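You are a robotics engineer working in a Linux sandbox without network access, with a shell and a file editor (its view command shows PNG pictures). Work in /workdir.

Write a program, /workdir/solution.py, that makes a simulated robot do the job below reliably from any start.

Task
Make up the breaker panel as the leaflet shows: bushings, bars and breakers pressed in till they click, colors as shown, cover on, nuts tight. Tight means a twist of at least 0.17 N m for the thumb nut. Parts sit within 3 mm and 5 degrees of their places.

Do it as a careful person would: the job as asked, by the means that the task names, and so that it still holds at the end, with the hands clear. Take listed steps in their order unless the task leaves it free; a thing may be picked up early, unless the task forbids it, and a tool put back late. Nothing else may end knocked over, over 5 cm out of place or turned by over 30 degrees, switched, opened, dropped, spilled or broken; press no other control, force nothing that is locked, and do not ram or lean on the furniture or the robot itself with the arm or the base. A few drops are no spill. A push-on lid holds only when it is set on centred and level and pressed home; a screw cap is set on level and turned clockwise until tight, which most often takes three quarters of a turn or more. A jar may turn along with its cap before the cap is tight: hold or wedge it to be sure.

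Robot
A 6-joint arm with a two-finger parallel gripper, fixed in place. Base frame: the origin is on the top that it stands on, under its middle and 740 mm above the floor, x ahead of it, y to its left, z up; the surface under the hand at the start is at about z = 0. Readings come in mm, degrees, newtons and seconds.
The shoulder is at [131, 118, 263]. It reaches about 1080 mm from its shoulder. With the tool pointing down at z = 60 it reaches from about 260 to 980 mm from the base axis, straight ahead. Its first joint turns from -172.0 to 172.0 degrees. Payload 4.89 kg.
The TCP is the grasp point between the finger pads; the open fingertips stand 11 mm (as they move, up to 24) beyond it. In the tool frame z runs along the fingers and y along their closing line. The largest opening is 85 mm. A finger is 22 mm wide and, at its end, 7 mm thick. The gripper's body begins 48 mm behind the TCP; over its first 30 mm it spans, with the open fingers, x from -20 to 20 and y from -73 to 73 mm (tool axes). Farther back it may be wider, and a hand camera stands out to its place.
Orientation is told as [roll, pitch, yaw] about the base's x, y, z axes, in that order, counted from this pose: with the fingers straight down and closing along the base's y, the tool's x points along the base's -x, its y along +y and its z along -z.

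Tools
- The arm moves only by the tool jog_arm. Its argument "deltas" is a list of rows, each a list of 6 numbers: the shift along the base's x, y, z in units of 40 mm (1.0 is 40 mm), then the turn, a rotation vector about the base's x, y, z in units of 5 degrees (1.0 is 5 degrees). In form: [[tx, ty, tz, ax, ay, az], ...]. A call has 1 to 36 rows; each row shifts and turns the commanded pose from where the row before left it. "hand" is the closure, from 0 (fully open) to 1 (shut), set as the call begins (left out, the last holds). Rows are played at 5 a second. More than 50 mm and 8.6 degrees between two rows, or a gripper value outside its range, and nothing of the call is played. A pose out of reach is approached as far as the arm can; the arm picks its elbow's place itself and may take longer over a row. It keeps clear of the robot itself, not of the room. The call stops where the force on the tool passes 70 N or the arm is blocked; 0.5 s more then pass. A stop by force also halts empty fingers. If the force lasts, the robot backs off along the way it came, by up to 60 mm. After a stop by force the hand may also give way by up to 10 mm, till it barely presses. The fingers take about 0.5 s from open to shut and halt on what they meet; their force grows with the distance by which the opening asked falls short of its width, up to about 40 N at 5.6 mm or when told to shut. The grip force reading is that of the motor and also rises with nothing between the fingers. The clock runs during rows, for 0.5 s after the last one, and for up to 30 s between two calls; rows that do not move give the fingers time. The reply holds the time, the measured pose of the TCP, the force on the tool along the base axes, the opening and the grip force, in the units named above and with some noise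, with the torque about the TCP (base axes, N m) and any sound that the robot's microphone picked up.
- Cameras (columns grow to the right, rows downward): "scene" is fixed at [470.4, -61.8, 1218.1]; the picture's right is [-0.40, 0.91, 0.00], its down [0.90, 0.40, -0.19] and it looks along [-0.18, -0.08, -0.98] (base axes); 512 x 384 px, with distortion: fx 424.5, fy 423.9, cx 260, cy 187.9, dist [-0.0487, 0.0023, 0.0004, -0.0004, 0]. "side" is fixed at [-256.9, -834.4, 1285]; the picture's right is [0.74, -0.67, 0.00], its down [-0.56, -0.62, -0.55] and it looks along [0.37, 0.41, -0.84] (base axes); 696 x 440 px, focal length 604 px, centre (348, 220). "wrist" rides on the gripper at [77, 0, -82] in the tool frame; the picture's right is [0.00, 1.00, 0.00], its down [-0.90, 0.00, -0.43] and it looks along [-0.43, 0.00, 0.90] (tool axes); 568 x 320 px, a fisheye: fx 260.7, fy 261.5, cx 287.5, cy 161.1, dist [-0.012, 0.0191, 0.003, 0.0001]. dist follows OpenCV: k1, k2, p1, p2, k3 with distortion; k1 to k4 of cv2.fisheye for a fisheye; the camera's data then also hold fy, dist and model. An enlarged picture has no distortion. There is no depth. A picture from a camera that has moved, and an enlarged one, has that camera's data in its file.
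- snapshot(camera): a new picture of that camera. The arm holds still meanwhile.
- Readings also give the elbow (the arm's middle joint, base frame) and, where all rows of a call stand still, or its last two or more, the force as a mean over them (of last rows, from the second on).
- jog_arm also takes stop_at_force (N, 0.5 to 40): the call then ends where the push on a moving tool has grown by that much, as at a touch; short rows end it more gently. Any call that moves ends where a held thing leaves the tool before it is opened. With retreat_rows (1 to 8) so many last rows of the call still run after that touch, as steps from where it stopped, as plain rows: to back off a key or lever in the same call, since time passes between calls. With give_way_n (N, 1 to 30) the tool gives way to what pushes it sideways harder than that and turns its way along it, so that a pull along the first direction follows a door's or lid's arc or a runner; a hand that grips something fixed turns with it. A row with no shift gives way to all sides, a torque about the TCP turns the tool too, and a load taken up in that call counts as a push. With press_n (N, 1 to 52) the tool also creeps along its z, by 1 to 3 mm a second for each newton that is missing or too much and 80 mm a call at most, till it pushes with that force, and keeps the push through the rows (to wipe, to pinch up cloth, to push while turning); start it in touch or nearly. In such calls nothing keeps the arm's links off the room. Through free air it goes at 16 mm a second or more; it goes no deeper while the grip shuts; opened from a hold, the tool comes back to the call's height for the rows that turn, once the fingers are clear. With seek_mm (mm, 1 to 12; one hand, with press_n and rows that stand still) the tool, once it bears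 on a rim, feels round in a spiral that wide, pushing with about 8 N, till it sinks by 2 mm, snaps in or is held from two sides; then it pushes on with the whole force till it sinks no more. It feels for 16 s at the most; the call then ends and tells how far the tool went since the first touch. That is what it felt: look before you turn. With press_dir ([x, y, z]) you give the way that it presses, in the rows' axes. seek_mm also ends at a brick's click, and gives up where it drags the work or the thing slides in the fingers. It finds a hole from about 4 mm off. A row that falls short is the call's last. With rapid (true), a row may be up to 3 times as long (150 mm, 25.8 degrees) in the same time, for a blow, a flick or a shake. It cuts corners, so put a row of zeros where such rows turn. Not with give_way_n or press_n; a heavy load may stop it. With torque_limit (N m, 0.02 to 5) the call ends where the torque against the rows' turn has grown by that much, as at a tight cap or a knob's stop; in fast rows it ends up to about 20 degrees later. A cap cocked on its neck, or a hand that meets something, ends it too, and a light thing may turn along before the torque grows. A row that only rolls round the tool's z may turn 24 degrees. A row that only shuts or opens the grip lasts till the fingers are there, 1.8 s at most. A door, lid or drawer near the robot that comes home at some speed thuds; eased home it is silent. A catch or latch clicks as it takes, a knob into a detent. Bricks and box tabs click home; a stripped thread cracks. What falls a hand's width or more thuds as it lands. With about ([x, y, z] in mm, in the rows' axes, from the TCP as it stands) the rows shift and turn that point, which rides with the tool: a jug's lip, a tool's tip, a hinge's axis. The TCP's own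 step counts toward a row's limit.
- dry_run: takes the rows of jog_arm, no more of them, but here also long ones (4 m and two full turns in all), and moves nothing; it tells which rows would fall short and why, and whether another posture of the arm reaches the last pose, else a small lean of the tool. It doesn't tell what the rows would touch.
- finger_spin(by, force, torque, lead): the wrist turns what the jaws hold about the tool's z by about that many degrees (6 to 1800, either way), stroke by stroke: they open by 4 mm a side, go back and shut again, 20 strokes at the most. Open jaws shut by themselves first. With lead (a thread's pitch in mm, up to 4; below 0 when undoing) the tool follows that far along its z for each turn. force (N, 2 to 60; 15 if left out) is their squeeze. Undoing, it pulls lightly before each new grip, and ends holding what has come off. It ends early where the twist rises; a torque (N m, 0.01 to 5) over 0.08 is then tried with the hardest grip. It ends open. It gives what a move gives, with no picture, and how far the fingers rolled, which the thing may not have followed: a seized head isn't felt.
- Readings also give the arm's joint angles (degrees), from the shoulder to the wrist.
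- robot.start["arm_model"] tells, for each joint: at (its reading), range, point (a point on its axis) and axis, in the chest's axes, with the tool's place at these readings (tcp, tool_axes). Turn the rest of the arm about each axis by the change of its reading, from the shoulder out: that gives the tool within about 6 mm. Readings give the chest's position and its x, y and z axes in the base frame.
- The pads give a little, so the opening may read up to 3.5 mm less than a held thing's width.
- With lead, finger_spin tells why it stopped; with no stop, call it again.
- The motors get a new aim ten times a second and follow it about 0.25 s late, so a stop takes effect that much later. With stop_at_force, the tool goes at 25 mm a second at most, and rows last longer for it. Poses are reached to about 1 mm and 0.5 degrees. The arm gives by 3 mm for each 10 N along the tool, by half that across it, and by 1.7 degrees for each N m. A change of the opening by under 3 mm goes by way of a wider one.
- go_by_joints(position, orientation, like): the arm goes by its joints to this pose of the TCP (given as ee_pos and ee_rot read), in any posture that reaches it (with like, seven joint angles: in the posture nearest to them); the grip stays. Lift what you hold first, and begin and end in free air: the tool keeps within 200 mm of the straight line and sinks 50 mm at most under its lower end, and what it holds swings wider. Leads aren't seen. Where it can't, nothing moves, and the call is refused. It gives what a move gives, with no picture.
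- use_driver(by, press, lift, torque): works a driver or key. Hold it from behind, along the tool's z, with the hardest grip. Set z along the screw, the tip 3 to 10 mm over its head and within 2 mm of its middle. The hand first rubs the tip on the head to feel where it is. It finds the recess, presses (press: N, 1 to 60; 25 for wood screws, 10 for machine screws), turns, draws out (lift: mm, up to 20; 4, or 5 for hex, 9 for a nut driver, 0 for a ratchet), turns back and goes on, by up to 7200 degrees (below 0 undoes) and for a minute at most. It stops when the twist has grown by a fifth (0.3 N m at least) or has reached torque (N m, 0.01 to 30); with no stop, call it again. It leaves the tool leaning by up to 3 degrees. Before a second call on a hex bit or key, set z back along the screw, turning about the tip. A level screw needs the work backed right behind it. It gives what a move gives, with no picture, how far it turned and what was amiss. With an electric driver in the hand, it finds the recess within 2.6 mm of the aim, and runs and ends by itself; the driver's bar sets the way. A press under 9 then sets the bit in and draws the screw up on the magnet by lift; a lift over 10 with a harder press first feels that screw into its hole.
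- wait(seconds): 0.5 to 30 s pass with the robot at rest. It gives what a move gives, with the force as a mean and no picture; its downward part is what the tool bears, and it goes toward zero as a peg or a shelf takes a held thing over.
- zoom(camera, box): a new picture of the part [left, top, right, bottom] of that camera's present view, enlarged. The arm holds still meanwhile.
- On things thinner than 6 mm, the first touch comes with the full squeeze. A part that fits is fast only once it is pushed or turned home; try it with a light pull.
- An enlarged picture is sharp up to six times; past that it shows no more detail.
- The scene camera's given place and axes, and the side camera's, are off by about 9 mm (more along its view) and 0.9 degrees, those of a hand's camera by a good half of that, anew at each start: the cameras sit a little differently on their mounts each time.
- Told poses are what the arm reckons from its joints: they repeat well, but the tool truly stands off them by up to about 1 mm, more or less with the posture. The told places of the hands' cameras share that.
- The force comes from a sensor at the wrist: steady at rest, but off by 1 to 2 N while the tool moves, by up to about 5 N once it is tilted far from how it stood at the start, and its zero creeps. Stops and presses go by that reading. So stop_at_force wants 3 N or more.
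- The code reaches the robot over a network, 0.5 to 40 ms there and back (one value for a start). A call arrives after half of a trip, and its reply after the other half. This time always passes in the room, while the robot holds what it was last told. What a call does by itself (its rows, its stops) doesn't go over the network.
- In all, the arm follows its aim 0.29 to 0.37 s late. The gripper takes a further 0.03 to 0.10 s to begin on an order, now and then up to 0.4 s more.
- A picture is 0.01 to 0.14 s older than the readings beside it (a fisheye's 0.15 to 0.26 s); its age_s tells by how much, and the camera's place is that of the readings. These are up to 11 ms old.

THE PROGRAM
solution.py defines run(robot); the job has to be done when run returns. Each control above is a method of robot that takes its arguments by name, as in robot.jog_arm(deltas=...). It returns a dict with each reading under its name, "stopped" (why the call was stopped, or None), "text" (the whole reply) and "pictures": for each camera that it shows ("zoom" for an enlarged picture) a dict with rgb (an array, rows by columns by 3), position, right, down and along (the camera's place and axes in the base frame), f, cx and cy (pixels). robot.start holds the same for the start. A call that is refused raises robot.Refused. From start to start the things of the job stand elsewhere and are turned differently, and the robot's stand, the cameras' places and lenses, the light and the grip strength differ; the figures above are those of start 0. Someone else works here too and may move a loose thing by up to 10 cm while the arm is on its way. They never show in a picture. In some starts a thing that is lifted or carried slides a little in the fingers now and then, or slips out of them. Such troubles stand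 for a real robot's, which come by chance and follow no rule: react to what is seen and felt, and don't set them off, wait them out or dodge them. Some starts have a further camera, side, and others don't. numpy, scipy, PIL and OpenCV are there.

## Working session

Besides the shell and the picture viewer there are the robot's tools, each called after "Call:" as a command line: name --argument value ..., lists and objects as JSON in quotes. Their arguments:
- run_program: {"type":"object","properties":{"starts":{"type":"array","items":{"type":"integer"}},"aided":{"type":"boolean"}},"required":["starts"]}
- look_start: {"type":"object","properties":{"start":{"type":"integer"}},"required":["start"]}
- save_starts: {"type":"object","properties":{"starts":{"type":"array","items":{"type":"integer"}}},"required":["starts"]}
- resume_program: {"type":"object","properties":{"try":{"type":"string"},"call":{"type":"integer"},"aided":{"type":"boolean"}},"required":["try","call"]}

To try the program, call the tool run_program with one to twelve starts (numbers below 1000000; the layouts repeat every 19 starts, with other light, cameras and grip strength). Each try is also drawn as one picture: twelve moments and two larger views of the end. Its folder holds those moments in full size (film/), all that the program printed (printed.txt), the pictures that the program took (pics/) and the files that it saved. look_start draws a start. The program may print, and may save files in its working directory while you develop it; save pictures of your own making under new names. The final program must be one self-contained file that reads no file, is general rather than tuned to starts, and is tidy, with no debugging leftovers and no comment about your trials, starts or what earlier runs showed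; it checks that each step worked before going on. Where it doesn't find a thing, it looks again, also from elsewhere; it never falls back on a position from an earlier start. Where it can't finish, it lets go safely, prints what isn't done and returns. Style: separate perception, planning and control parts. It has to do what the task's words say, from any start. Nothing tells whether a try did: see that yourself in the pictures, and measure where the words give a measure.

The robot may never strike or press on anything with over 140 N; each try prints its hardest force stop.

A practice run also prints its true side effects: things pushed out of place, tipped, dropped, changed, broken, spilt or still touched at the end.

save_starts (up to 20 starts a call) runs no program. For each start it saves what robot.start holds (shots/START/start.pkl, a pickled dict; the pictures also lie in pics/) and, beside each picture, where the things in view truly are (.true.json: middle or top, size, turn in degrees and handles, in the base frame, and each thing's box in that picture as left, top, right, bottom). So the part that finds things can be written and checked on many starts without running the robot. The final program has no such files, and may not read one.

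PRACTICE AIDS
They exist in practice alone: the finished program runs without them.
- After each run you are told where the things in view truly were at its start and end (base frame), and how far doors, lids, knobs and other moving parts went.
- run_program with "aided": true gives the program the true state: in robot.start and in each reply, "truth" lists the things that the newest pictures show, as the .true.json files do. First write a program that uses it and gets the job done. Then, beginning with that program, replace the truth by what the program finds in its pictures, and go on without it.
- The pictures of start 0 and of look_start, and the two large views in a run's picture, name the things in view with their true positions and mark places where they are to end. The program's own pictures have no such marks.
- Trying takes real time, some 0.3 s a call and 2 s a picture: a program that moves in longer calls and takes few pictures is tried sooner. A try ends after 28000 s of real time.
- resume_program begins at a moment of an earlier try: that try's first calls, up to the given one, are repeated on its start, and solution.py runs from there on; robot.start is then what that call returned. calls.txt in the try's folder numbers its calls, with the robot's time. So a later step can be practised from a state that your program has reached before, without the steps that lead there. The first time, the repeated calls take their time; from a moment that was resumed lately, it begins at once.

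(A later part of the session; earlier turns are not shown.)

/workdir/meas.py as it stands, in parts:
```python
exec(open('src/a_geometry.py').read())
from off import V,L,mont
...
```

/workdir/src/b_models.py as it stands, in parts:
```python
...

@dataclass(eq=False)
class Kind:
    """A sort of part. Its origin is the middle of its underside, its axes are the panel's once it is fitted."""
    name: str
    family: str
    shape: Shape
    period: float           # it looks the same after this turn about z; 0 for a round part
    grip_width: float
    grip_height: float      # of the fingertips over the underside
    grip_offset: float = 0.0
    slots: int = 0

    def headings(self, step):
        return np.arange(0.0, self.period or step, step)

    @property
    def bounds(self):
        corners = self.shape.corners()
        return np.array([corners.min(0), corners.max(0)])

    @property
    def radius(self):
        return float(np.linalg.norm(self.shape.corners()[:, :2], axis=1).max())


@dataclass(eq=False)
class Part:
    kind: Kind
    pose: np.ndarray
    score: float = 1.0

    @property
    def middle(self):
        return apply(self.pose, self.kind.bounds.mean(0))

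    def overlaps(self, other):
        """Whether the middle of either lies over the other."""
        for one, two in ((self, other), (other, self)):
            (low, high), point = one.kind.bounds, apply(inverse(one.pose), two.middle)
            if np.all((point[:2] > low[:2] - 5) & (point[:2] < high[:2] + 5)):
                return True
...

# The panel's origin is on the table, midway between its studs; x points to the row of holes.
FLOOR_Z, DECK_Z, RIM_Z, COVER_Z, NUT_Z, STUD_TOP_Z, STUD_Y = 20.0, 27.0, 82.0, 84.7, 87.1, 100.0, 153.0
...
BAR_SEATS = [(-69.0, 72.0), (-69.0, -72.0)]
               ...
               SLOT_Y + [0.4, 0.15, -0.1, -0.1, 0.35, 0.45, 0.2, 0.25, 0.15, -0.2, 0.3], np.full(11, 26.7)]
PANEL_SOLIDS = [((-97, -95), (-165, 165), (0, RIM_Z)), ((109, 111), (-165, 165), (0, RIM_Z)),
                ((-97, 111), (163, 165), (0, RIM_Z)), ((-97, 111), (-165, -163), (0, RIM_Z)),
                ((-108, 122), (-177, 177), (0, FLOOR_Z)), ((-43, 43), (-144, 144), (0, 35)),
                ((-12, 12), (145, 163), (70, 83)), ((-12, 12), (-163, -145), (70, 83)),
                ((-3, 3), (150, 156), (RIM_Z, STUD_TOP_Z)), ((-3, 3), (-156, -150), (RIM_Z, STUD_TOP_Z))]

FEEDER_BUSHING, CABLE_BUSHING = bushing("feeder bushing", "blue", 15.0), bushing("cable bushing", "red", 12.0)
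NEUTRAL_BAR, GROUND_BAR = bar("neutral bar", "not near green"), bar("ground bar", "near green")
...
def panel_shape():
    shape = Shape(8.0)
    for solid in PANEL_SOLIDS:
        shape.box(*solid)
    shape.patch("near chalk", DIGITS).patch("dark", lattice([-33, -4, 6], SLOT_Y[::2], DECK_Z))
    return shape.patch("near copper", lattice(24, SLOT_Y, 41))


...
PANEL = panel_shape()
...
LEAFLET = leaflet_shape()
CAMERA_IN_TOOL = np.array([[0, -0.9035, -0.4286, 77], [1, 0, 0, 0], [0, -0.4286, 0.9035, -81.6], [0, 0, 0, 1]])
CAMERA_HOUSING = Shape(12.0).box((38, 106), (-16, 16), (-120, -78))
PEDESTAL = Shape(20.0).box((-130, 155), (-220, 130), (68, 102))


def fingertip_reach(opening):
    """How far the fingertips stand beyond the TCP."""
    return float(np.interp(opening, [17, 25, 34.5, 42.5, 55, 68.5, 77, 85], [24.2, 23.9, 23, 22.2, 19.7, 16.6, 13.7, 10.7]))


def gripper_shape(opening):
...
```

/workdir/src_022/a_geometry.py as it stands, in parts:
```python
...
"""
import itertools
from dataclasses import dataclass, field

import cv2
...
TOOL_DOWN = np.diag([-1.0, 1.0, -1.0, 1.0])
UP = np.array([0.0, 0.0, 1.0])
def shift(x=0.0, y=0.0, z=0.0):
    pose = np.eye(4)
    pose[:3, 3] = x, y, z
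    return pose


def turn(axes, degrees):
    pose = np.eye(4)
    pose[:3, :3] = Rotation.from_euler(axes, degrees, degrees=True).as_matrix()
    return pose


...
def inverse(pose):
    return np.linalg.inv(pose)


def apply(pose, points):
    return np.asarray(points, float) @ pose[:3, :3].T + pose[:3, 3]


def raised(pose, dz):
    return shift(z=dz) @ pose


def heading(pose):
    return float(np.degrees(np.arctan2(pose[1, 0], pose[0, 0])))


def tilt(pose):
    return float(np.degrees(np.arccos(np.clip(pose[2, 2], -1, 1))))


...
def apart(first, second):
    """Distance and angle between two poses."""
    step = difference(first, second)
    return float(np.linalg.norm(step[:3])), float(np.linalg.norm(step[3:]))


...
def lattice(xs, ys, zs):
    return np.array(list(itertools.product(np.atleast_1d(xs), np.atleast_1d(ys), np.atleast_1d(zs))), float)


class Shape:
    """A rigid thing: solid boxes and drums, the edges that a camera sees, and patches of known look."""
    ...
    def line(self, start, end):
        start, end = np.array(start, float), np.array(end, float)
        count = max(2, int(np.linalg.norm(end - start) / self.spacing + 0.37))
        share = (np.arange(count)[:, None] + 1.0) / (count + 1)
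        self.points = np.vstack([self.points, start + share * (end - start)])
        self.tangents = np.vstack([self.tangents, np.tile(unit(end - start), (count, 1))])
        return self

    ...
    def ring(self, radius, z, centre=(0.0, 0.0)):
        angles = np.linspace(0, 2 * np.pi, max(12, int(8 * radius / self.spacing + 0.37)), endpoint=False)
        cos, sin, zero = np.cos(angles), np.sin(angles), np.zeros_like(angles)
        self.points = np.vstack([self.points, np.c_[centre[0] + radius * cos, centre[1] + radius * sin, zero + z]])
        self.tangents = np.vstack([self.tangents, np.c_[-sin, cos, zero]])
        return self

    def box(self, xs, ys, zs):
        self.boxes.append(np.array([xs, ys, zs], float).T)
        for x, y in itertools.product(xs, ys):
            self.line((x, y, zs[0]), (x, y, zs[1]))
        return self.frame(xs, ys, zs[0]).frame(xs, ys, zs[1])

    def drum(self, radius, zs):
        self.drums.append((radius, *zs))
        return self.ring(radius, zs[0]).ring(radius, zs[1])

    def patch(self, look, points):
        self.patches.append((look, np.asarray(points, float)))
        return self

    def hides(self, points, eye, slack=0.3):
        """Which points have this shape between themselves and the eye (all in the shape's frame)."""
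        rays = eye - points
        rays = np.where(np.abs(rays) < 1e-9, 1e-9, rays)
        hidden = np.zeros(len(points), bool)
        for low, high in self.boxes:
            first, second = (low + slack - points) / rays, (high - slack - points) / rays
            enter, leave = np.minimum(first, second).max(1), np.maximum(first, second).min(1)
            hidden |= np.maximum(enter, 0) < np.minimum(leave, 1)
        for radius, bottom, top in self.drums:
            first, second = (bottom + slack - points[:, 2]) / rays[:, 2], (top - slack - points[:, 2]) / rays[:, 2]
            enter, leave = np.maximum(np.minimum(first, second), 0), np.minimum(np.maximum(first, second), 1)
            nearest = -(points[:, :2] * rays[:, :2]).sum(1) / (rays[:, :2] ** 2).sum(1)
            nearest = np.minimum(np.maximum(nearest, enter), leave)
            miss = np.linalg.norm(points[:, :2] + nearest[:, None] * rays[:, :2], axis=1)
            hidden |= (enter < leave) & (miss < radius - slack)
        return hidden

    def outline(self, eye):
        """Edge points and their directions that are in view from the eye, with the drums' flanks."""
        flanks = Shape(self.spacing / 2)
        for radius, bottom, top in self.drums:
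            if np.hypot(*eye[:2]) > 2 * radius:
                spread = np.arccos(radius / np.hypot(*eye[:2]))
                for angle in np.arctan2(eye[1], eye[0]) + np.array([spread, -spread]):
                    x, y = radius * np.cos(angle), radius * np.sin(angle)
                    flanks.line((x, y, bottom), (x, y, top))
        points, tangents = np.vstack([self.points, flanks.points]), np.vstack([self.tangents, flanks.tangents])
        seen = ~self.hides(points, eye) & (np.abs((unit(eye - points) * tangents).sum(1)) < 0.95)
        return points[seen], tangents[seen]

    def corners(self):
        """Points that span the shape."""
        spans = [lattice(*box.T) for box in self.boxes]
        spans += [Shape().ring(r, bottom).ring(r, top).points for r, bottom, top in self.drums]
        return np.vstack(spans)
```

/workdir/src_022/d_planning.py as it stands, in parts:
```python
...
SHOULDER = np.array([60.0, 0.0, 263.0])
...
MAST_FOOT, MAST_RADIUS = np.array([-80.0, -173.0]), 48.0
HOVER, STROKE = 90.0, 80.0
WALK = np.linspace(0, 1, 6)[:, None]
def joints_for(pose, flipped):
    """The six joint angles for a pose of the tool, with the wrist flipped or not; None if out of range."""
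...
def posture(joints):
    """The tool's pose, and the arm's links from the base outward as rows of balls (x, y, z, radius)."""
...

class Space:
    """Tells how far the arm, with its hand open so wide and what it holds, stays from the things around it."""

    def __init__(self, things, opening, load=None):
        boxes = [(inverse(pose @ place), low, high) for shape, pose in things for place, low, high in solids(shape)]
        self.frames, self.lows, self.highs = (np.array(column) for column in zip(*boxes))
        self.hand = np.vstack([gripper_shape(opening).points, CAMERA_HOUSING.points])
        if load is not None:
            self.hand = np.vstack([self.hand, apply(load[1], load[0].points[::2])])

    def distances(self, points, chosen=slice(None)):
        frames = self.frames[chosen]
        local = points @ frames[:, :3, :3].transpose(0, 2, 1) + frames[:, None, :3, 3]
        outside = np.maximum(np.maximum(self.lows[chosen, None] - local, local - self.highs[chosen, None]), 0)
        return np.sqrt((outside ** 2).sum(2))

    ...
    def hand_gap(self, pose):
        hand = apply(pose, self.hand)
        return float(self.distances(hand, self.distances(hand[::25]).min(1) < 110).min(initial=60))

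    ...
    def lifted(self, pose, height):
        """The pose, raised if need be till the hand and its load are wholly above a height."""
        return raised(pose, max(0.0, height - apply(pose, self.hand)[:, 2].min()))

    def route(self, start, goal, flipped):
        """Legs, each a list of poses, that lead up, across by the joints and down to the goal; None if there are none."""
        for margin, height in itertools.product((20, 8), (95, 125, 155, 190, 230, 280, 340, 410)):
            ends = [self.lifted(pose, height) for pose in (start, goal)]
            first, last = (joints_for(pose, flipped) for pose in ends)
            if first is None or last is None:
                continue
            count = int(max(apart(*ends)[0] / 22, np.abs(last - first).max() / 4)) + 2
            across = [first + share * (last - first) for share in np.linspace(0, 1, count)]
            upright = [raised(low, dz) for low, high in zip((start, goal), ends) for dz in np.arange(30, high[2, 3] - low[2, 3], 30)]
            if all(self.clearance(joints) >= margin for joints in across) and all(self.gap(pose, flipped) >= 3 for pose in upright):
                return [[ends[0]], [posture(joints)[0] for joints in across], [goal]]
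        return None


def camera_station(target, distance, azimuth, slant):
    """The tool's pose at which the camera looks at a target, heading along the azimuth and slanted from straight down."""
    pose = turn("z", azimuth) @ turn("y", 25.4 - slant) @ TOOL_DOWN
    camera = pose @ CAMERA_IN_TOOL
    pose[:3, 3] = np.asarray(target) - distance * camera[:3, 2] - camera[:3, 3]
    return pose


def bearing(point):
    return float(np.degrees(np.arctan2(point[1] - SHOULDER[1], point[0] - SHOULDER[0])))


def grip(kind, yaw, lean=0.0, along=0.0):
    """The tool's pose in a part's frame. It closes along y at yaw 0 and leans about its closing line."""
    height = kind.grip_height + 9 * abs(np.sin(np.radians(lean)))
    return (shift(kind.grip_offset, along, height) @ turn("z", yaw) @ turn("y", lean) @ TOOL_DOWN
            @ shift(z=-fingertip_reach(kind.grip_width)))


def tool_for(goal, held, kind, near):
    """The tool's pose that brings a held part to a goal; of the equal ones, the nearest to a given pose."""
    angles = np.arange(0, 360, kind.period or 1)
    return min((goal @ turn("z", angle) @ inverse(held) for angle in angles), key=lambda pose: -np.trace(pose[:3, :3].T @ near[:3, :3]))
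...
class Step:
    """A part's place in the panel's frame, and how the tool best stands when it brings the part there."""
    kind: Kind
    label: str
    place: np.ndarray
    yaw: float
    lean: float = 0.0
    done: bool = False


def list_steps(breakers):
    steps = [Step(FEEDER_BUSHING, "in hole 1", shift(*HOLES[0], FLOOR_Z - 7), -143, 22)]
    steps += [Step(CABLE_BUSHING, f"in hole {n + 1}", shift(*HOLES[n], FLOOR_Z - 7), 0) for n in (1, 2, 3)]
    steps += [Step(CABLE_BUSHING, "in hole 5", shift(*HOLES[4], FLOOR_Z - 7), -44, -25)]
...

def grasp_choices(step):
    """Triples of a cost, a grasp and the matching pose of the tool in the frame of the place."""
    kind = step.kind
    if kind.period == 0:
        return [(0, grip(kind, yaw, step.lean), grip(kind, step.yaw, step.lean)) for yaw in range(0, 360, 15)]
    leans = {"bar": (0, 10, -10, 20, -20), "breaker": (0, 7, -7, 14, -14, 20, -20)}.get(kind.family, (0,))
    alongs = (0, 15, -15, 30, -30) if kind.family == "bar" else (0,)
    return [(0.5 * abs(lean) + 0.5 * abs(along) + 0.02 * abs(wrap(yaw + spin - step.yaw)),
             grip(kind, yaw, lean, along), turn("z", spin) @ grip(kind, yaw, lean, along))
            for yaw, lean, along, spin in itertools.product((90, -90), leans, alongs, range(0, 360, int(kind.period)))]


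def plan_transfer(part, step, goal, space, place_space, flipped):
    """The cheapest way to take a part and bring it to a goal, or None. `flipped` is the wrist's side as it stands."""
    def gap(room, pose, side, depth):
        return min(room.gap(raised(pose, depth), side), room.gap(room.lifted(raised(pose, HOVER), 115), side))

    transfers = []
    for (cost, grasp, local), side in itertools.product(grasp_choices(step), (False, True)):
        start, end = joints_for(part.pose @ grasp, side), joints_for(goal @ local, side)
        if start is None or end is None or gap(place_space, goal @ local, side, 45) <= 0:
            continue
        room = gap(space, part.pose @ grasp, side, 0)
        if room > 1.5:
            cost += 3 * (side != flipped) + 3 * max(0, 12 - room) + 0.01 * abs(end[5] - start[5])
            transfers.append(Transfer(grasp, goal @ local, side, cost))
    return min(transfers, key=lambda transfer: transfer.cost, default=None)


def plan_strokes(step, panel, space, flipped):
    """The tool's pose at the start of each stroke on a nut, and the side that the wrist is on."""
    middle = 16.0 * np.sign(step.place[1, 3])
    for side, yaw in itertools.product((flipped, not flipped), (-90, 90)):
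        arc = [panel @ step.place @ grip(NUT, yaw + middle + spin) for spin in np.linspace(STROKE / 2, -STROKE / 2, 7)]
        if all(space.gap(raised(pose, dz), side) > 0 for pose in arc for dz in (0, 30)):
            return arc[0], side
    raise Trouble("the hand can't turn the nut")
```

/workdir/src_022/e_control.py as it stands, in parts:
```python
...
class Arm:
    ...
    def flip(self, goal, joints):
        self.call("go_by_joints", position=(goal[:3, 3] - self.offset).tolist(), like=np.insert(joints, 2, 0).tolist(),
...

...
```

```bash
cd /workdir; python - <<'E'
p='src/a_geometry.py'; s=open(p).read()
s=s.replace('''import itertools
from dataclasses''','''import itertools
from collections import Counter
from dataclasses''')
s=s.replace('''def heading(pose):''','''def backed(tool, dz):
    """A pose of the tool raised by the steepest way that is square to its closing line."""
    way = UP - tool[2, 1] * tool[:3, 1]
    return shift(*(dz * way / way[2])) @ tool


def resting(up):
    """The least turn that makes a direction point straight up."""
    pose = np.eye(4)
    pose[:3, :3] = Rotation.align_vectors(UP, up)[0].as_matrix()
    return pose


def heading(pose):''')
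a=s.index('    def hides(self'); b=s.index('    def outline(self')
s=s[:a]+'''    def entry(self, eye, rays, slack=0.0):
        """At what multiple of each ray from the eye the shape, shrunk by some slack, is first met."""
        rays = np.where(np.abs(rays) < 1e-9, 1e-9, rays)
        spans = []
        for low, high in self.boxes:
            first, second = (low + slack - eye) / rays, (high - slack - eye) / rays
            spans.append((np.minimum(first, second).max(1), np.maximum(first, second).min(1)))
        for radius, bottom, top in self.drums:
            first, second = (bottom + slack - eye[2]) / rays[:, 2], (top - slack - eye[2]) / rays[:, 2]
            square = (rays[:, :2] ** 2).sum(1)
            nearest = -(rays[:, :2] @ eye[:2]) / square
            half = np.sqrt(np.maximum(nearest ** 2 - (eye[:2] @ eye[:2] - (radius - slack) ** 2) / square, 0))
            spans.append((np.maximum(np.minimum(first, second), nearest - half), np.minimum(np.maximum(first, second), nearest + half)))
        return np.min([np.where(np.maximum(enter, 0) < leave, enter, np.inf) for enter, leave in spans], axis=0)

    def hides(self, points, eye, slack=0.3):
        """Which points have this shape between themselves and the eye (all in the shape's frame)."""
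        return self.entry(eye, points - eye, slack) < 1

'''+s[b:]
open(p,'w').write(s)

p='src/b_models.py'; s=open(p).read()
a=s.index('@dataclass(eq=False)\nclass Kind'); b=s.index('# The panel\'s origin')
s=s[:a]+'''@dataclass(eq=False)
class Kind:
    """A sort of part. Its origin is the middle of its underside, its axes are the panel's once it is fitted."""
    name: str
    family: str
    shape: Shape
    period: float           # it looks the same after this turn about z; 0 for a round part
    grip_width: float
    grip_height: float      # of the fingertips over the underside
    slabs: list             # where else it can be pinched: a frame with the closing line as y, and half sizes
    rests: list             # how it can lie: the regrasps left till it is upright, and the direction that is up
    grip_offset: float = 0.0
    slots: int = 0

    def __post_init__(self):
        self.corners = self.shape.corners()
        self.bounds = np.array([self.corners.min(0), self.corners.max(0)])
        self.radius = float(np.linalg.norm(self.corners[:, :2], axis=1).max())

    def headings(self, step):
        return np.arange(0.0, self.period or step, step)


@dataclass(eq=False)
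class Part:
    kind: Kind
    pose: np.ndarray
    score: float = 1.0

    @property
    def middle(self):
        return apply(self.pose, self.kind.bounds.mean(0))

    def overlaps(self, other):
        """Whether the middle of either lies within the other."""
        for one, two in ((self, other), (other, self)):
            (low, high), point = one.kind.bounds, apply(inverse(one.pose), two.middle)
            if np.all((point > low - [5, 5, 30]) & (point < high + [5, 5, 30])):
                return True
        return False


ACROSS_X, ACROSS_Y, ACROSS_Z = turn("z", 90), np.eye(4), turn("x", 90)


def slab(across, xs, ys, zs):
    low, high = np.array([xs, ys, zs], float).T
    return shift(*(low + high) / 2) @ across, np.abs((high - low) / 2 @ across[:3, :3])


def round_slabs(radius, zs):
    diameter, half = slab(ACROSS_Y, (-3, 3), (-radius, radius), zs)
    return [(turn("z", angle) @ diameter, half) for angle in range(0, 180, 12)]


ROUND_RESTS = [(0, UP)] + [(1, turn("z", angle)[:3, 0]) for angle in range(0, 360, 12)]


def bushing(name, colour, radius):
    shape = Shape(2.0).drum(radius - 1.5, (0, 8)).drum(radius + 2, (8, 11)).drum(radius, (11, 21.3))
    shape.ring(radius - 4.1, 22).patch(colour, Shape(8).ring(radius - 2, 22).points)
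    shape.patch("not " + colour, lattice([-2, 2], [-2, 2], 22)).patch("not " + colour, Shape(12).ring(radius + 14, 22).points)
    slabs = round_slabs(radius + 1, (2, 22)) + [slab(ACROSS_Z, (-radius, radius), (-radius, radius), (0, 22))]
    return Kind(name, "bushing", shape, 0, 2 * radius, 13.0, slabs, ROUND_RESTS)


def thumb_nut():
    shape = Shape(2.0).drum(11.2, (3.5, 14.6)).ring(3.2, 15).patch("gold", Shape(6).ring(7.5, 15).points)
    shape.patch("pit", [[0, 0, 15]]).patch("not gold", Shape(12).ring(23, 15).points)
    slabs = round_slabs(11.2, (3.5, 14.6)) + [slab(ACROSS_Z, (-6, 6), (-6, 6), (0, 15))]
    return Kind("thumb nut", "nut", shape, 0, 22.4, 6.5, slabs, ROUND_RESTS)


def bar(name, base_look):
    screws = np.linspace(-43, 43, 8)
    shape = Shape(2.5).box((-8, 8), (-55, 55), (0, 13)).box((-4.75, 4.75), (-51, 51), (13, 21))
    for y in screws:
        shape.line((-3.3, y, 22), (3.3, y, 22))
    shape.patch("ink", lattice([-1, 1], screws, 22)).patch("not ink", lattice(0, screws[1:] - 6.1, 22))
    shape.patch("not dark", lattice(0, screws[1:] - 6.1, 22)).patch("not ink", lattice(0, [-67.5, -55.5, 55.5, 67.5], 22))
    shape.patch(base_look, lattice([-6.5, 6.5], screws, 13))
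    slabs = [slab(ACROSS_X, (-8, 8), (-55, 55), (0, 13)), slab(ACROSS_X, (-4.75, 4.75), (-51, 51), (13, 21)),
             slab(ACROSS_Z, (-4.75, 4.75), (-51, 51), (0, 22))]
    rests = [(0, UP)] + [(rank, sign * up) for sign in (-1, 1) for rank, up in ((1, np.array([0, 1, 0])), (2, np.array([1, 0, 0])))]
    return Kind(name, "bar", shape, 180, 9.5, 15.5, slabs, rests)


def breaker(colour, slots):
    half = 12.5 * slots - 0.4
    body, label = ((-37.5, 37.5), (-half, half), (0, 51)), ((-22.3, 22.3), (-half, half), (51, 63))
    shape = Shape(3.0).box(*body).box(*label).box((3, 11), (6.1 - half, half - 6.1), (63, 74))
    screws = [0.0] if slots == 1 else [-12.5, 12.5]
    for y in screws:
        shape.ring(2.9, 53, (-30.7, y))
    across = np.linspace(3.5 - half, half - 3.5, 1 + slots)
    ends = np.vstack([lattice([-35, -26, 27, 34], across, 51), lattice(7, across / 3, 74)])
    shape.patch(colour, lattice([-21, -2, 0], across, 63)).patch(colour, lattice([15, 21], across, 63))
    shape.patch("dull", ends).patch("not chalk", ends).patch("near spot", lattice(-30.7, screws, 53))
    shape.patch("near ink" if colour in ("yellow", "white") else "near chalk", lattice([-15, -10], [-5, 0, 5], 63))
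    if colour != "slate":
        shape.patch("not " + colour, ends)
    slabs = [slab(ACROSS_X, *body), slab(ACROSS_Y, *body[:2], (0, 63)), slab(ACROSS_X, *label),
             slab(ACROSS_Z, (-22.3, 0), (-half, half), (0, 63)), slab(ACROSS_Z, (23, 37.5), *body[1:])]
    rests = [(0, UP)] + [(1, sign * np.eye(3)[axis]) for sign in (-1, 1) for axis in (0, 1)]
    name = "main breaker" if colour == "slate" else colour + " breaker"
    return Kind(name, "breaker", shape, 360, 44.6, 54.5, slabs, rests, slots=slots)


def panel_cover():
    shape = Shape(6.0).frame((-100, 114), (-167, 167), 2).frame((-23, 23), (-140, 140), 2)
    shape.boxes.append(np.array([[-100, -167, 0], [114, 167, 2]], float))
    shape.frame((61.5, 91.3), (-150, -61), 2).frame((-89.5, -39), (45, 156), 2)
    handles = [(xs, (-30, 30), (2, 21.5)) for xs in ((33.3, 46.7), (-46.7, -33.3))]
    shape.box(*handles[0]).box(*handles[1]).ring(3.3, 2, (0, STUD_Y)).ring(3.3, 2, (0, -STUD_Y))
    shape.patch("yellow", lattice([65, 88], [-146, -105, -65], 2)).patch("dull", lattice([-40, 40], [-26, 0, 26], 22))
    shape.patch("light", lattice([-86, -42], [49, 100, 152], 2))
    shape.patch("not yellow", [[56, -105, 2], [97, -105, 2], [76, -156, 2], [76, -55, 2]])
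    return Kind("cover", "cover", shape, 360, 13.4, 5.0, [slab(ACROSS_X, *handle) for handle in handles], [(0, UP)], grip_offset=40.0)


'''+s[b:]
a=s.index('PANEL_SOLIDS = '); b=s.index('FEEDER_BUSHING, CABLE')
s=s[:a]+'\n'+s[b:]
s=s.replace('''    shape = Shape(8.0)
    for solid in PANEL_SOLIDS:
        shape.box(*solid)
''','''    shape = Shape(8.0).box((-108, 122), (-177, 177), (0, FLOOR_Z)).box((-43, 43), (-144, 144), (0, DECK_Z))
    shape.box((-97, -95), (-165, 165), (0, RIM_Z)).box((109, 111), (-165, 165), (0, RIM_Z)).box((17, 31), (-128, 128), (0, 41))
    for sign in (-1, 1):
        shape.box((-97, 111), sorted((163 * sign, 165 * sign)), (0, RIM_Z)).box(sorted((39 * sign, 43 * sign)), (-144, 144), (0, 35))
        shape.box((-12, 12), sorted((145 * sign, 163 * sign)), (70, 83)).box((-3, 3), sorted((150 * sign, 156 * sign)), (RIM_Z, STUD_TOP_Z))
        for x, y in BAR_SEATS:
            shape.box((x - 11, x + 11), sorted((y + 41 * sign, y + 58.5 * sign)), (0, DECK_Z))
''')
s=s.replace('''PEDESTAL = Shape(20.0).box((-130, 155), (-220, 130), (68, 102))
''','''PEDESTAL = Shape(20.0).box((-130, 155), (-220, 130), (68, 102))
TABLE = Shape(1000.0).box((-1500, 1500), (-1500, 1500), (-50, 0))
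''')
s+='''

class Scene:
    """What stands where."""

    def __init__(self):
        self.panel = self.leaflet = None
        self.ground = None      # the outline of the stretch of table that things were found on
        self.loose, self.fitted = [], []

    @property
    def table(self):
        return shift(z=0 if self.panel is None else self.panel[2, 3])

    def fixtures(self):
        known = [(PEDESTAL, np.eye(4)), (PANEL, self.panel), (LEAFLET, self.leaflet)]
        return [(shape, pose) for shape, pose in known if pose is not None]

    def things(self, without=None, table=True):
        parts = [(part.kind.shape, part.pose) for part in self.loose + self.fitted if part is not without]
        return [(TABLE, self.table)] * table + self.fixtures() + parts

    def stands(self, part):
        """Whether a part stands upright on the table."""
        return tilt(part.pose) < 0.1 and abs(part.pose[2, 3] - self.table[2, 3]) < 0.1

    def within_ground(self, point):
        """How far a point lies inside the ground's outline."""
        return cv2.pointPolygonTest(self.ground, (float(point[0]), float(point[1])), True)
'''
open(p,'w').write(s)

p='src/d_planning.py'; s=open(p).read()
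s=s.replace('''HOVER, STROKE = 90.0, 80.0''','''HOVER, CARRY_HEIGHT, STROKE = 90.0, 110.0, 80.0''')
s=s.replace('''        self.hand = np.vstack([gripper_shape(opening).points, CAMERA_HOUSING.points])
        if load is not None:
            self.hand = np.vstack([self.hand, apply(load[1], load[0].points[::2])])
''','''        self.hand = hand_points(round(opening))
        if load is not None:
            self.hand = np.vstack([self.hand, apply(load.pose, load.kind.shape.points[::2])])
''')
s=s.replace('''class Space:''','''@functools.lru_cache(maxsize=None)
def hand_points(opening):
    return np.vstack([gripper_shape(opening).points, CAMERA_HOUSING.points])


class Space:''')
a=s.index('    def route(self'); b=s.index('def camera_station')
s=s[:a]+'''    def route(self, start, goal, flipped):
        """Legs, each a list of poses, that lead up, across by the joints and down to the goal; None if there are none."""
        for margin, height in itertools.product((20, 8), (95, 110, 125, 155, 190, 230, 280, 340, 410)):
            ends = [self.lifted(pose, height) for pose in (start, goal)]
            first, last = (joints_for(pose, flipped) for pose in ends)
            if first is None or last is None:
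                continue
            count = int(max(apart(*ends)[0] / 22, np.abs(last - first).max() / 4)) + 2
            across = [self.lifted(posture(first + share * (last - first))[0], height) for share in np.linspace(0, 1, count)]
            upright = [raised(low, dz) for low, high in zip((start, goal), ends) for dz in np.arange(30, high[2, 3] - low[2, 3], 30)]
            margins = np.full(count, margin)
            margins[[0, -1]] = 3
            if all(self.gap(pose, flipped) >= least for pose, least in zip(across + upright, [*margins] + [3] * len(upright))):
                return [[ends[0]], across, [goal]]
        return None


def bearing(point):
    return float(np.degrees(np.arctan2(point[1] - SHOULDER[1], point[0] - SHOULDER[0])))


def hub(scene, flipped):
    """A pose over the panel at which the wrist has room to flip."""
    place = apply(scene.panel, [45, 0, 250])
    return shift(*place) @ turn("z", bearing(place) - 25 + 180 * flipped) @ TOOL_DOWN


def plan_route(scene, space, start, goal, flipped):
    """Legs that lead to a goal, by way of the hub if need be; None if there are none."""
    legs = space.route(start, goal, flipped)
    if legs is None and scene.panel is not None:
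        halves = [space.route(*ends, flipped) for ends in ((start, hub(scene, flipped)), (hub(scene, flipped), goal))]
        legs = sum(halves, []) if all(halves) else None
    return legs


'''+s[b:]
a=s.index('def bearing(point)',s.index('def camera_station')); b=s.index('def grip(kind')
s=s[:a]+'''def plan_stations(scene, target, distance, azimuth, slant):
    """Poses from which the camera sees a target, the nearest to the wished station first."""
    space = Space(scene.things(), 85)
    changes = itertools.product((0, 40, 90, 160, 240), (0, 20, -20, 45, -45, 90, -90, 135, -135), (0, 12, -12, 25, -25))
    for farther, around, steeper in sorted(changes, key=lambda change: change[0] + abs(change[1]) + 3 * abs(change[2])):
        station = camera_station(target, distance + farther, azimuth + around, slant + steeper)
        eye = (station @ CAMERA_IN_TOOL)[:3, 3]
        sight = [target + 0.35 * (eye - target), eye]
        if space.gap(station, False) >= 25 and not any(hidden(shape, pose, *sight) for shape, pose in scene.fixtures()):
            yield station


def hidden(shape, pose, point, eye):
    return shape.hides(apply(inverse(pose), [point]), apply(inverse(pose), eye))[0]


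def plan_search(scene, lead):
    """The points to look around for a lost part: where it was lost, the panel, and then the table from there outward."""
    spots = lattice(np.arange(0, 1000, 200), np.arange(-900, 901, 200), 0)
    spots = [spot for spot in spots if scene.within_ground(spot) > -130 and 230 < np.hypot(*(spot - SHOULDER)[:2]) < 850]
    spots += list(apply(scene.panel, [[0, 85, 0], [0, -85, 0]]))
    spots.sort(key=lambda spot: np.hypot(*(spot - lead)[:2]))
    return [np.r_[spot[:2], 30.0] for spot in [lead, *spots]]


'''+s[b:]
s=s.replace('''    done: bool = False

''','''    done: bool = False

    def __str__(self):
        return f"{self.kind.name} {self.label}"

''',1)
a=s.index('@dataclass\nclass Transfer'); b=s.index('def grasp_choices')
s=s[:a]+'''@dataclass
class Transfer:
    """How a part is moved: the tool's pose in the part's frame and at the goal, and the side that the wrist is on."""
    part: Part
    grasp: np.ndarray
    place: np.ndarray
    flipped: bool
    width: float
    opening: float

    @property
    def tool(self):
        return self.part.pose @ self.grasp

    def hover(self, scene):
        return Space(scene.fixtures(), self.opening).lifted(raised(backed(self.tool, 40), HOVER - 40), 95)

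    def passable(self, scene):
        """Whether there are routes to the part, with it to the goal, and back from there."""
        empty = Space(scene.things(self.part), self.opening)
        loaded = Space(scene.things(self.part), self.width, Part(self.part.kind, inverse(self.grasp)))
        start, over = drawn_clear(backed(self.tool, 40), loaded.hand), loaded.lifted(self.place, CARRY_HEIGHT)
        trips = [(loaded, start, over), (empty, hub(scene, self.flipped), self.hover(scene)), (empty, over, hub(scene, self.flipped))]
        return all(plan_route(scene, *trip, self.flipped) for trip in trips)


def drawn_clear(tool, hand):
    """The tool's pose moved ahead, if need be, till what it holds can rise past the robot's pedestal."""
    space = Space([(PEDESTAL, np.eye(4))], 0)
    for dx in (0, 20, 40, 60, 90):
        if all(space.distances(apply(shift(dx, 0, dz) @ tool, hand)).min() > 10 for dz in (10, 35, 60)):
            return shift(x=dx) @ tool
    return tool


'''+s[b:]
a=s.index('def plan_transfer'); b=s.index('def plan_strokes')
s=s[:a]+'''def plan_fit(scene, step, parts):
    """The easiest way to take one of some parts and bring it to its place in the panel, or None."""
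    def gap(room, pose, side, depth):
        return min(room.gap(raised(pose, depth), side), room.gap(room.lifted(raised(pose, HOVER), 115), side))

    kind, goal, choices = step.kind, scene.panel @ step.place, []
    place_space = Space(scene.fixtures(), kind.grip_width)
    for part in parts:
        space = Space(scene.things(part, table=False), kind.grip_width + 18)
        for (cost, grasp, local), side in itertools.product(grasp_choices(step), (False, True)):
            start, end = joints_for(part.pose @ grasp, side), joints_for(goal @ local, side)
            if start is None or end is None or gap(place_space, goal @ local, side, 45) <= 0:
                continue
            room = gap(space, part.pose @ grasp, side, 0)
            if room > 1.5:
                cost += 6 * side + 3 * max(0, 12 - room) + 0.01 * (abs(end[5] - start[5]) + apart(part.pose, goal)[0])
                choices.append((cost, Transfer(part, grasp, goal @ local, side, kind.grip_width, kind.grip_width + 18)))
    choices.sort(key=lambda choice: choice[0])
    return next((transfer for _, transfer in choices[:30] if transfer.passable(scene)), None)


PAD = lattice(np.arange(-10, 11, 2), 0, np.arange(-29, 0, 2))


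def pinches(part):
    """Ways to pinch a part however it lies: a cost, the tool's pose in the part's frame, and the width."""
    kind = part.kind
    for (frame, half), sign, roll in itertools.product(kind.slabs, (-1, 1), (0, 15, -15, 30, -30)):
        closing = sign * (part.pose @ frame)[:3, 1]
        slope, reach = np.degrees(np.arcsin(np.clip(closing[2], -1, 1))) + roll, fingertip_reach(2 * half[1])
        if abs(slope) > 42 or (roll and kind.period == 0):
            continue
        level = turn("z", np.degrees(np.arctan2(-closing[0], closing[1]))) @ turn("x", slope)
        aims = lattice(*(np.linspace(3 - size, size - 3, int(size / 6) * 2 + 1 if size < 6 else min(7, int(size / 6) * 2 + 1))
                         if size >= 6 else 0 for size in half * [1, 0, 1]))
        for lean in range(-40, 61, 10):
            attitude = inverse(part.pose @ frame) @ level @ turn("y", lean) @ TOOL_DOWN
            for aim, depth in itertools.product(aims, (3, -2) if len(aims) < 10 else (3,)):
                attitude[:3, 3] = aim + depth * attitude[:3, 2]
                contact = apply(attitude, PAD)
                contact = contact[np.all(np.abs(contact) <= half, axis=1)]
                if len(contact) >= 9:
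                    lever = np.linalg.norm((apply(inverse(frame), kind.bounds.mean(0)) - contact.mean(0))[::2])
                    cost = 200 / len(contact) + 0.3 * lever + 0.8 * abs(roll) + 0.2 * abs(slope) + 0.1 * abs(lean)
                    yield cost, frame @ attitude @ shift(z=-reach), 2 * half[1]


def free_spots(scene, part, count=4):
    """The roomiest places on the table for a part."""
    spots = lattice(np.arange(0, 900, 25), np.arange(-800, 800, 25), scene.table[2, 3])
    reach = np.linalg.norm((spots - SHOULDER)[:, :2], axis=1)
    spots = spots[(reach > 280) & (reach < 720) & (np.array([scene.within_ground(spot) for spot in spots]) > 0.6 * part.kind.radius)]
    space = Space(scene.things(part, table=False), 0)
    room = np.min([space.distances(spots + z * UP).min(0) for z in (10, 80, 160)], axis=0)
    room = np.minimum(room, 170) - 0.15 * np.abs(np.linalg.norm((spots - SHOULDER)[:, :2], axis=1) - 480)
    for _ in range(count):
        best = spots[room.argmax()]
        room[np.linalg.norm(spots - best, axis=1) < 110] = -1e3
        yield best


def placements(scene, part, grasp, up, opening, flipped):
    """Poses in which a part, held by a grasp, can be laid on the table with a direction of its own pointing up."""
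    rest = resting(up)
    rest[2, 3] = -(part.kind.corners @ up).min()
    rest[:2, 3] = -apply(rest, part.kind.bounds.mean(0))[:2]
    arm_space = Space(scene.things(part), opening)
    part_space = Space(scene.things(part, table=False), opening, Part(part.kind, inverse(grasp)))
    for spot, around in itertools.product(free_spots(scene, part), (0, 30, -30, 60, -60, 90, -90, 135, -135, 180)):
        goal = shift(*spot) @ turn("z", bearing(spot) + around + 180 * flipped - heading(rest @ grasp @ turn("z", -90)) - 90) @ rest
        if part_space.hand_gap(goal @ grasp) > 15 and all(arm_space.gap(backed(goal @ grasp, dz), flipped) > 0.5 for dz in (0, 40, 90)):
            yield goal


def plan_relocation(scene, part, step):
    """A way to put a part on a free spot of the table: upright and fit to be taken for its step, or else a turn nearer to that."""
    kind, options = part.kind, []
    ranks, ups = (np.array(column) for column in zip(*kind.rests))
    floors, lying = (kind.corners @ ups.T).min(0), ranks[(ups @ part.pose[2, :3]).argmax()]
    on_table = apply(part.pose, kind.corners)[:, 2].min() < scene.table[2, 3] + 3 and (ups @ part.pose[2, :3]).max() > 0.995
    for cost, grasp, width in pinches(part):
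        heights = (apply(grasp, hand_points(round(min(width + 12, 85)))) @ ups.T).min(0) - floors
        leans = np.degrees(np.arccos(np.clip(-ups @ grasp[:3, 2], -1, 1)))
        costs = 100 * ranks + 0.1 * leans + 40 * np.abs(ups @ grasp[:3, 1]) + 1e3 * ((heights < 1.5) | (leans > 62))
        if costs.min() < 1e3:
            options.append((cost + costs.min() + 150 * (on_table and ranks[costs.argmin()] >= max(lying, 1)), grasp, width, ups[costs.argmin()]))
    spaces, tried = {}, 0
    for _, grasp, width, up in sorted(options, key=lambda option: option[0]):
        opening, tool = min(width + 14, 85), part.pose @ grasp
        if width not in spaces:
            spaces[width] = Space(scene.things(), opening), Space([(kind.shape, part.pose)], width + 8)
        around, own = spaces[width]
        way = [backed(tool, dz) for dz in (0, 12, 25, 40)] + [raised(backed(tool, 40), dz) for dz in (25, 60)]
        if not all(around.hand_gap(pose) > 1.5 for pose in way) or own.hand_gap(tool) <= 0:
            continue
        for side in (side for side in (False, True) if all(around.gap(pose, side) > 0 for pose in way[::5])):
            tried += 1
            for goal in itertools.islice(placements(scene, part, grasp, up, opening, side), 12):
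                transfer = Transfer(part, grasp, goal @ grasp, side, width, opening)
                if transfer.passable(scene) and (up[2] < 1 or can_fit_from(scene, step, part, goal)):
                    return transfer
        if tried > 40:
            break
    return None


def can_fit_from(scene, step, part, pose):
    after = copy.copy(scene)
    after.loose = [other for other in scene.loose if other is not part]
    return plan_fit(after, step, [Part(part.kind, pose)]) is not None


def pressing_pose(goal, kind):
    """The pose of the shut tool on a seated bar, leaning away from the wall."""
    return goal @ shift(z=22) @ turn("y", BAR_ROLL) @ turn("z", -90) @ TOOL_DOWN @ shift(z=-fingertip_reach(0))


'''+s[b:]
s=s.replace("HOVER, CARRY_HEIGHT, STROKE = 90.0, 110.0, 80.0","HOVER, CARRY_HEIGHT, STROKE, BAR_ROLL = 90.0, 110.0, 80.0, 8.0")
s=s.replace('''def plan_strokes(step, panel, space, flipped):
    """The tool's pose at the start of each stroke on a nut, and the side that the wrist is on."""
    middle = 16.0 * np.sign(step.place[1, 3])
''','''def plan_strokes(scene, step, flipped):
    """The tool's pose at the start of each stroke on a nut, and the side that the wrist is on."""
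    space, middle = Space(scene.fixtures(), 30), 16.0 * np.sign(step.place[1, 3])
''').replace("arc = [panel @ step.place","arc = [scene.panel @ step.place")
open(p,'w').write(s)
p='src/a_geometry.py'; s=open(p).read()
s=s.replace("import itertools\n","import copy\nimport functools\nimport itertools\n")
open(p,'w').write(s)
E
```

```text
(no output)
```

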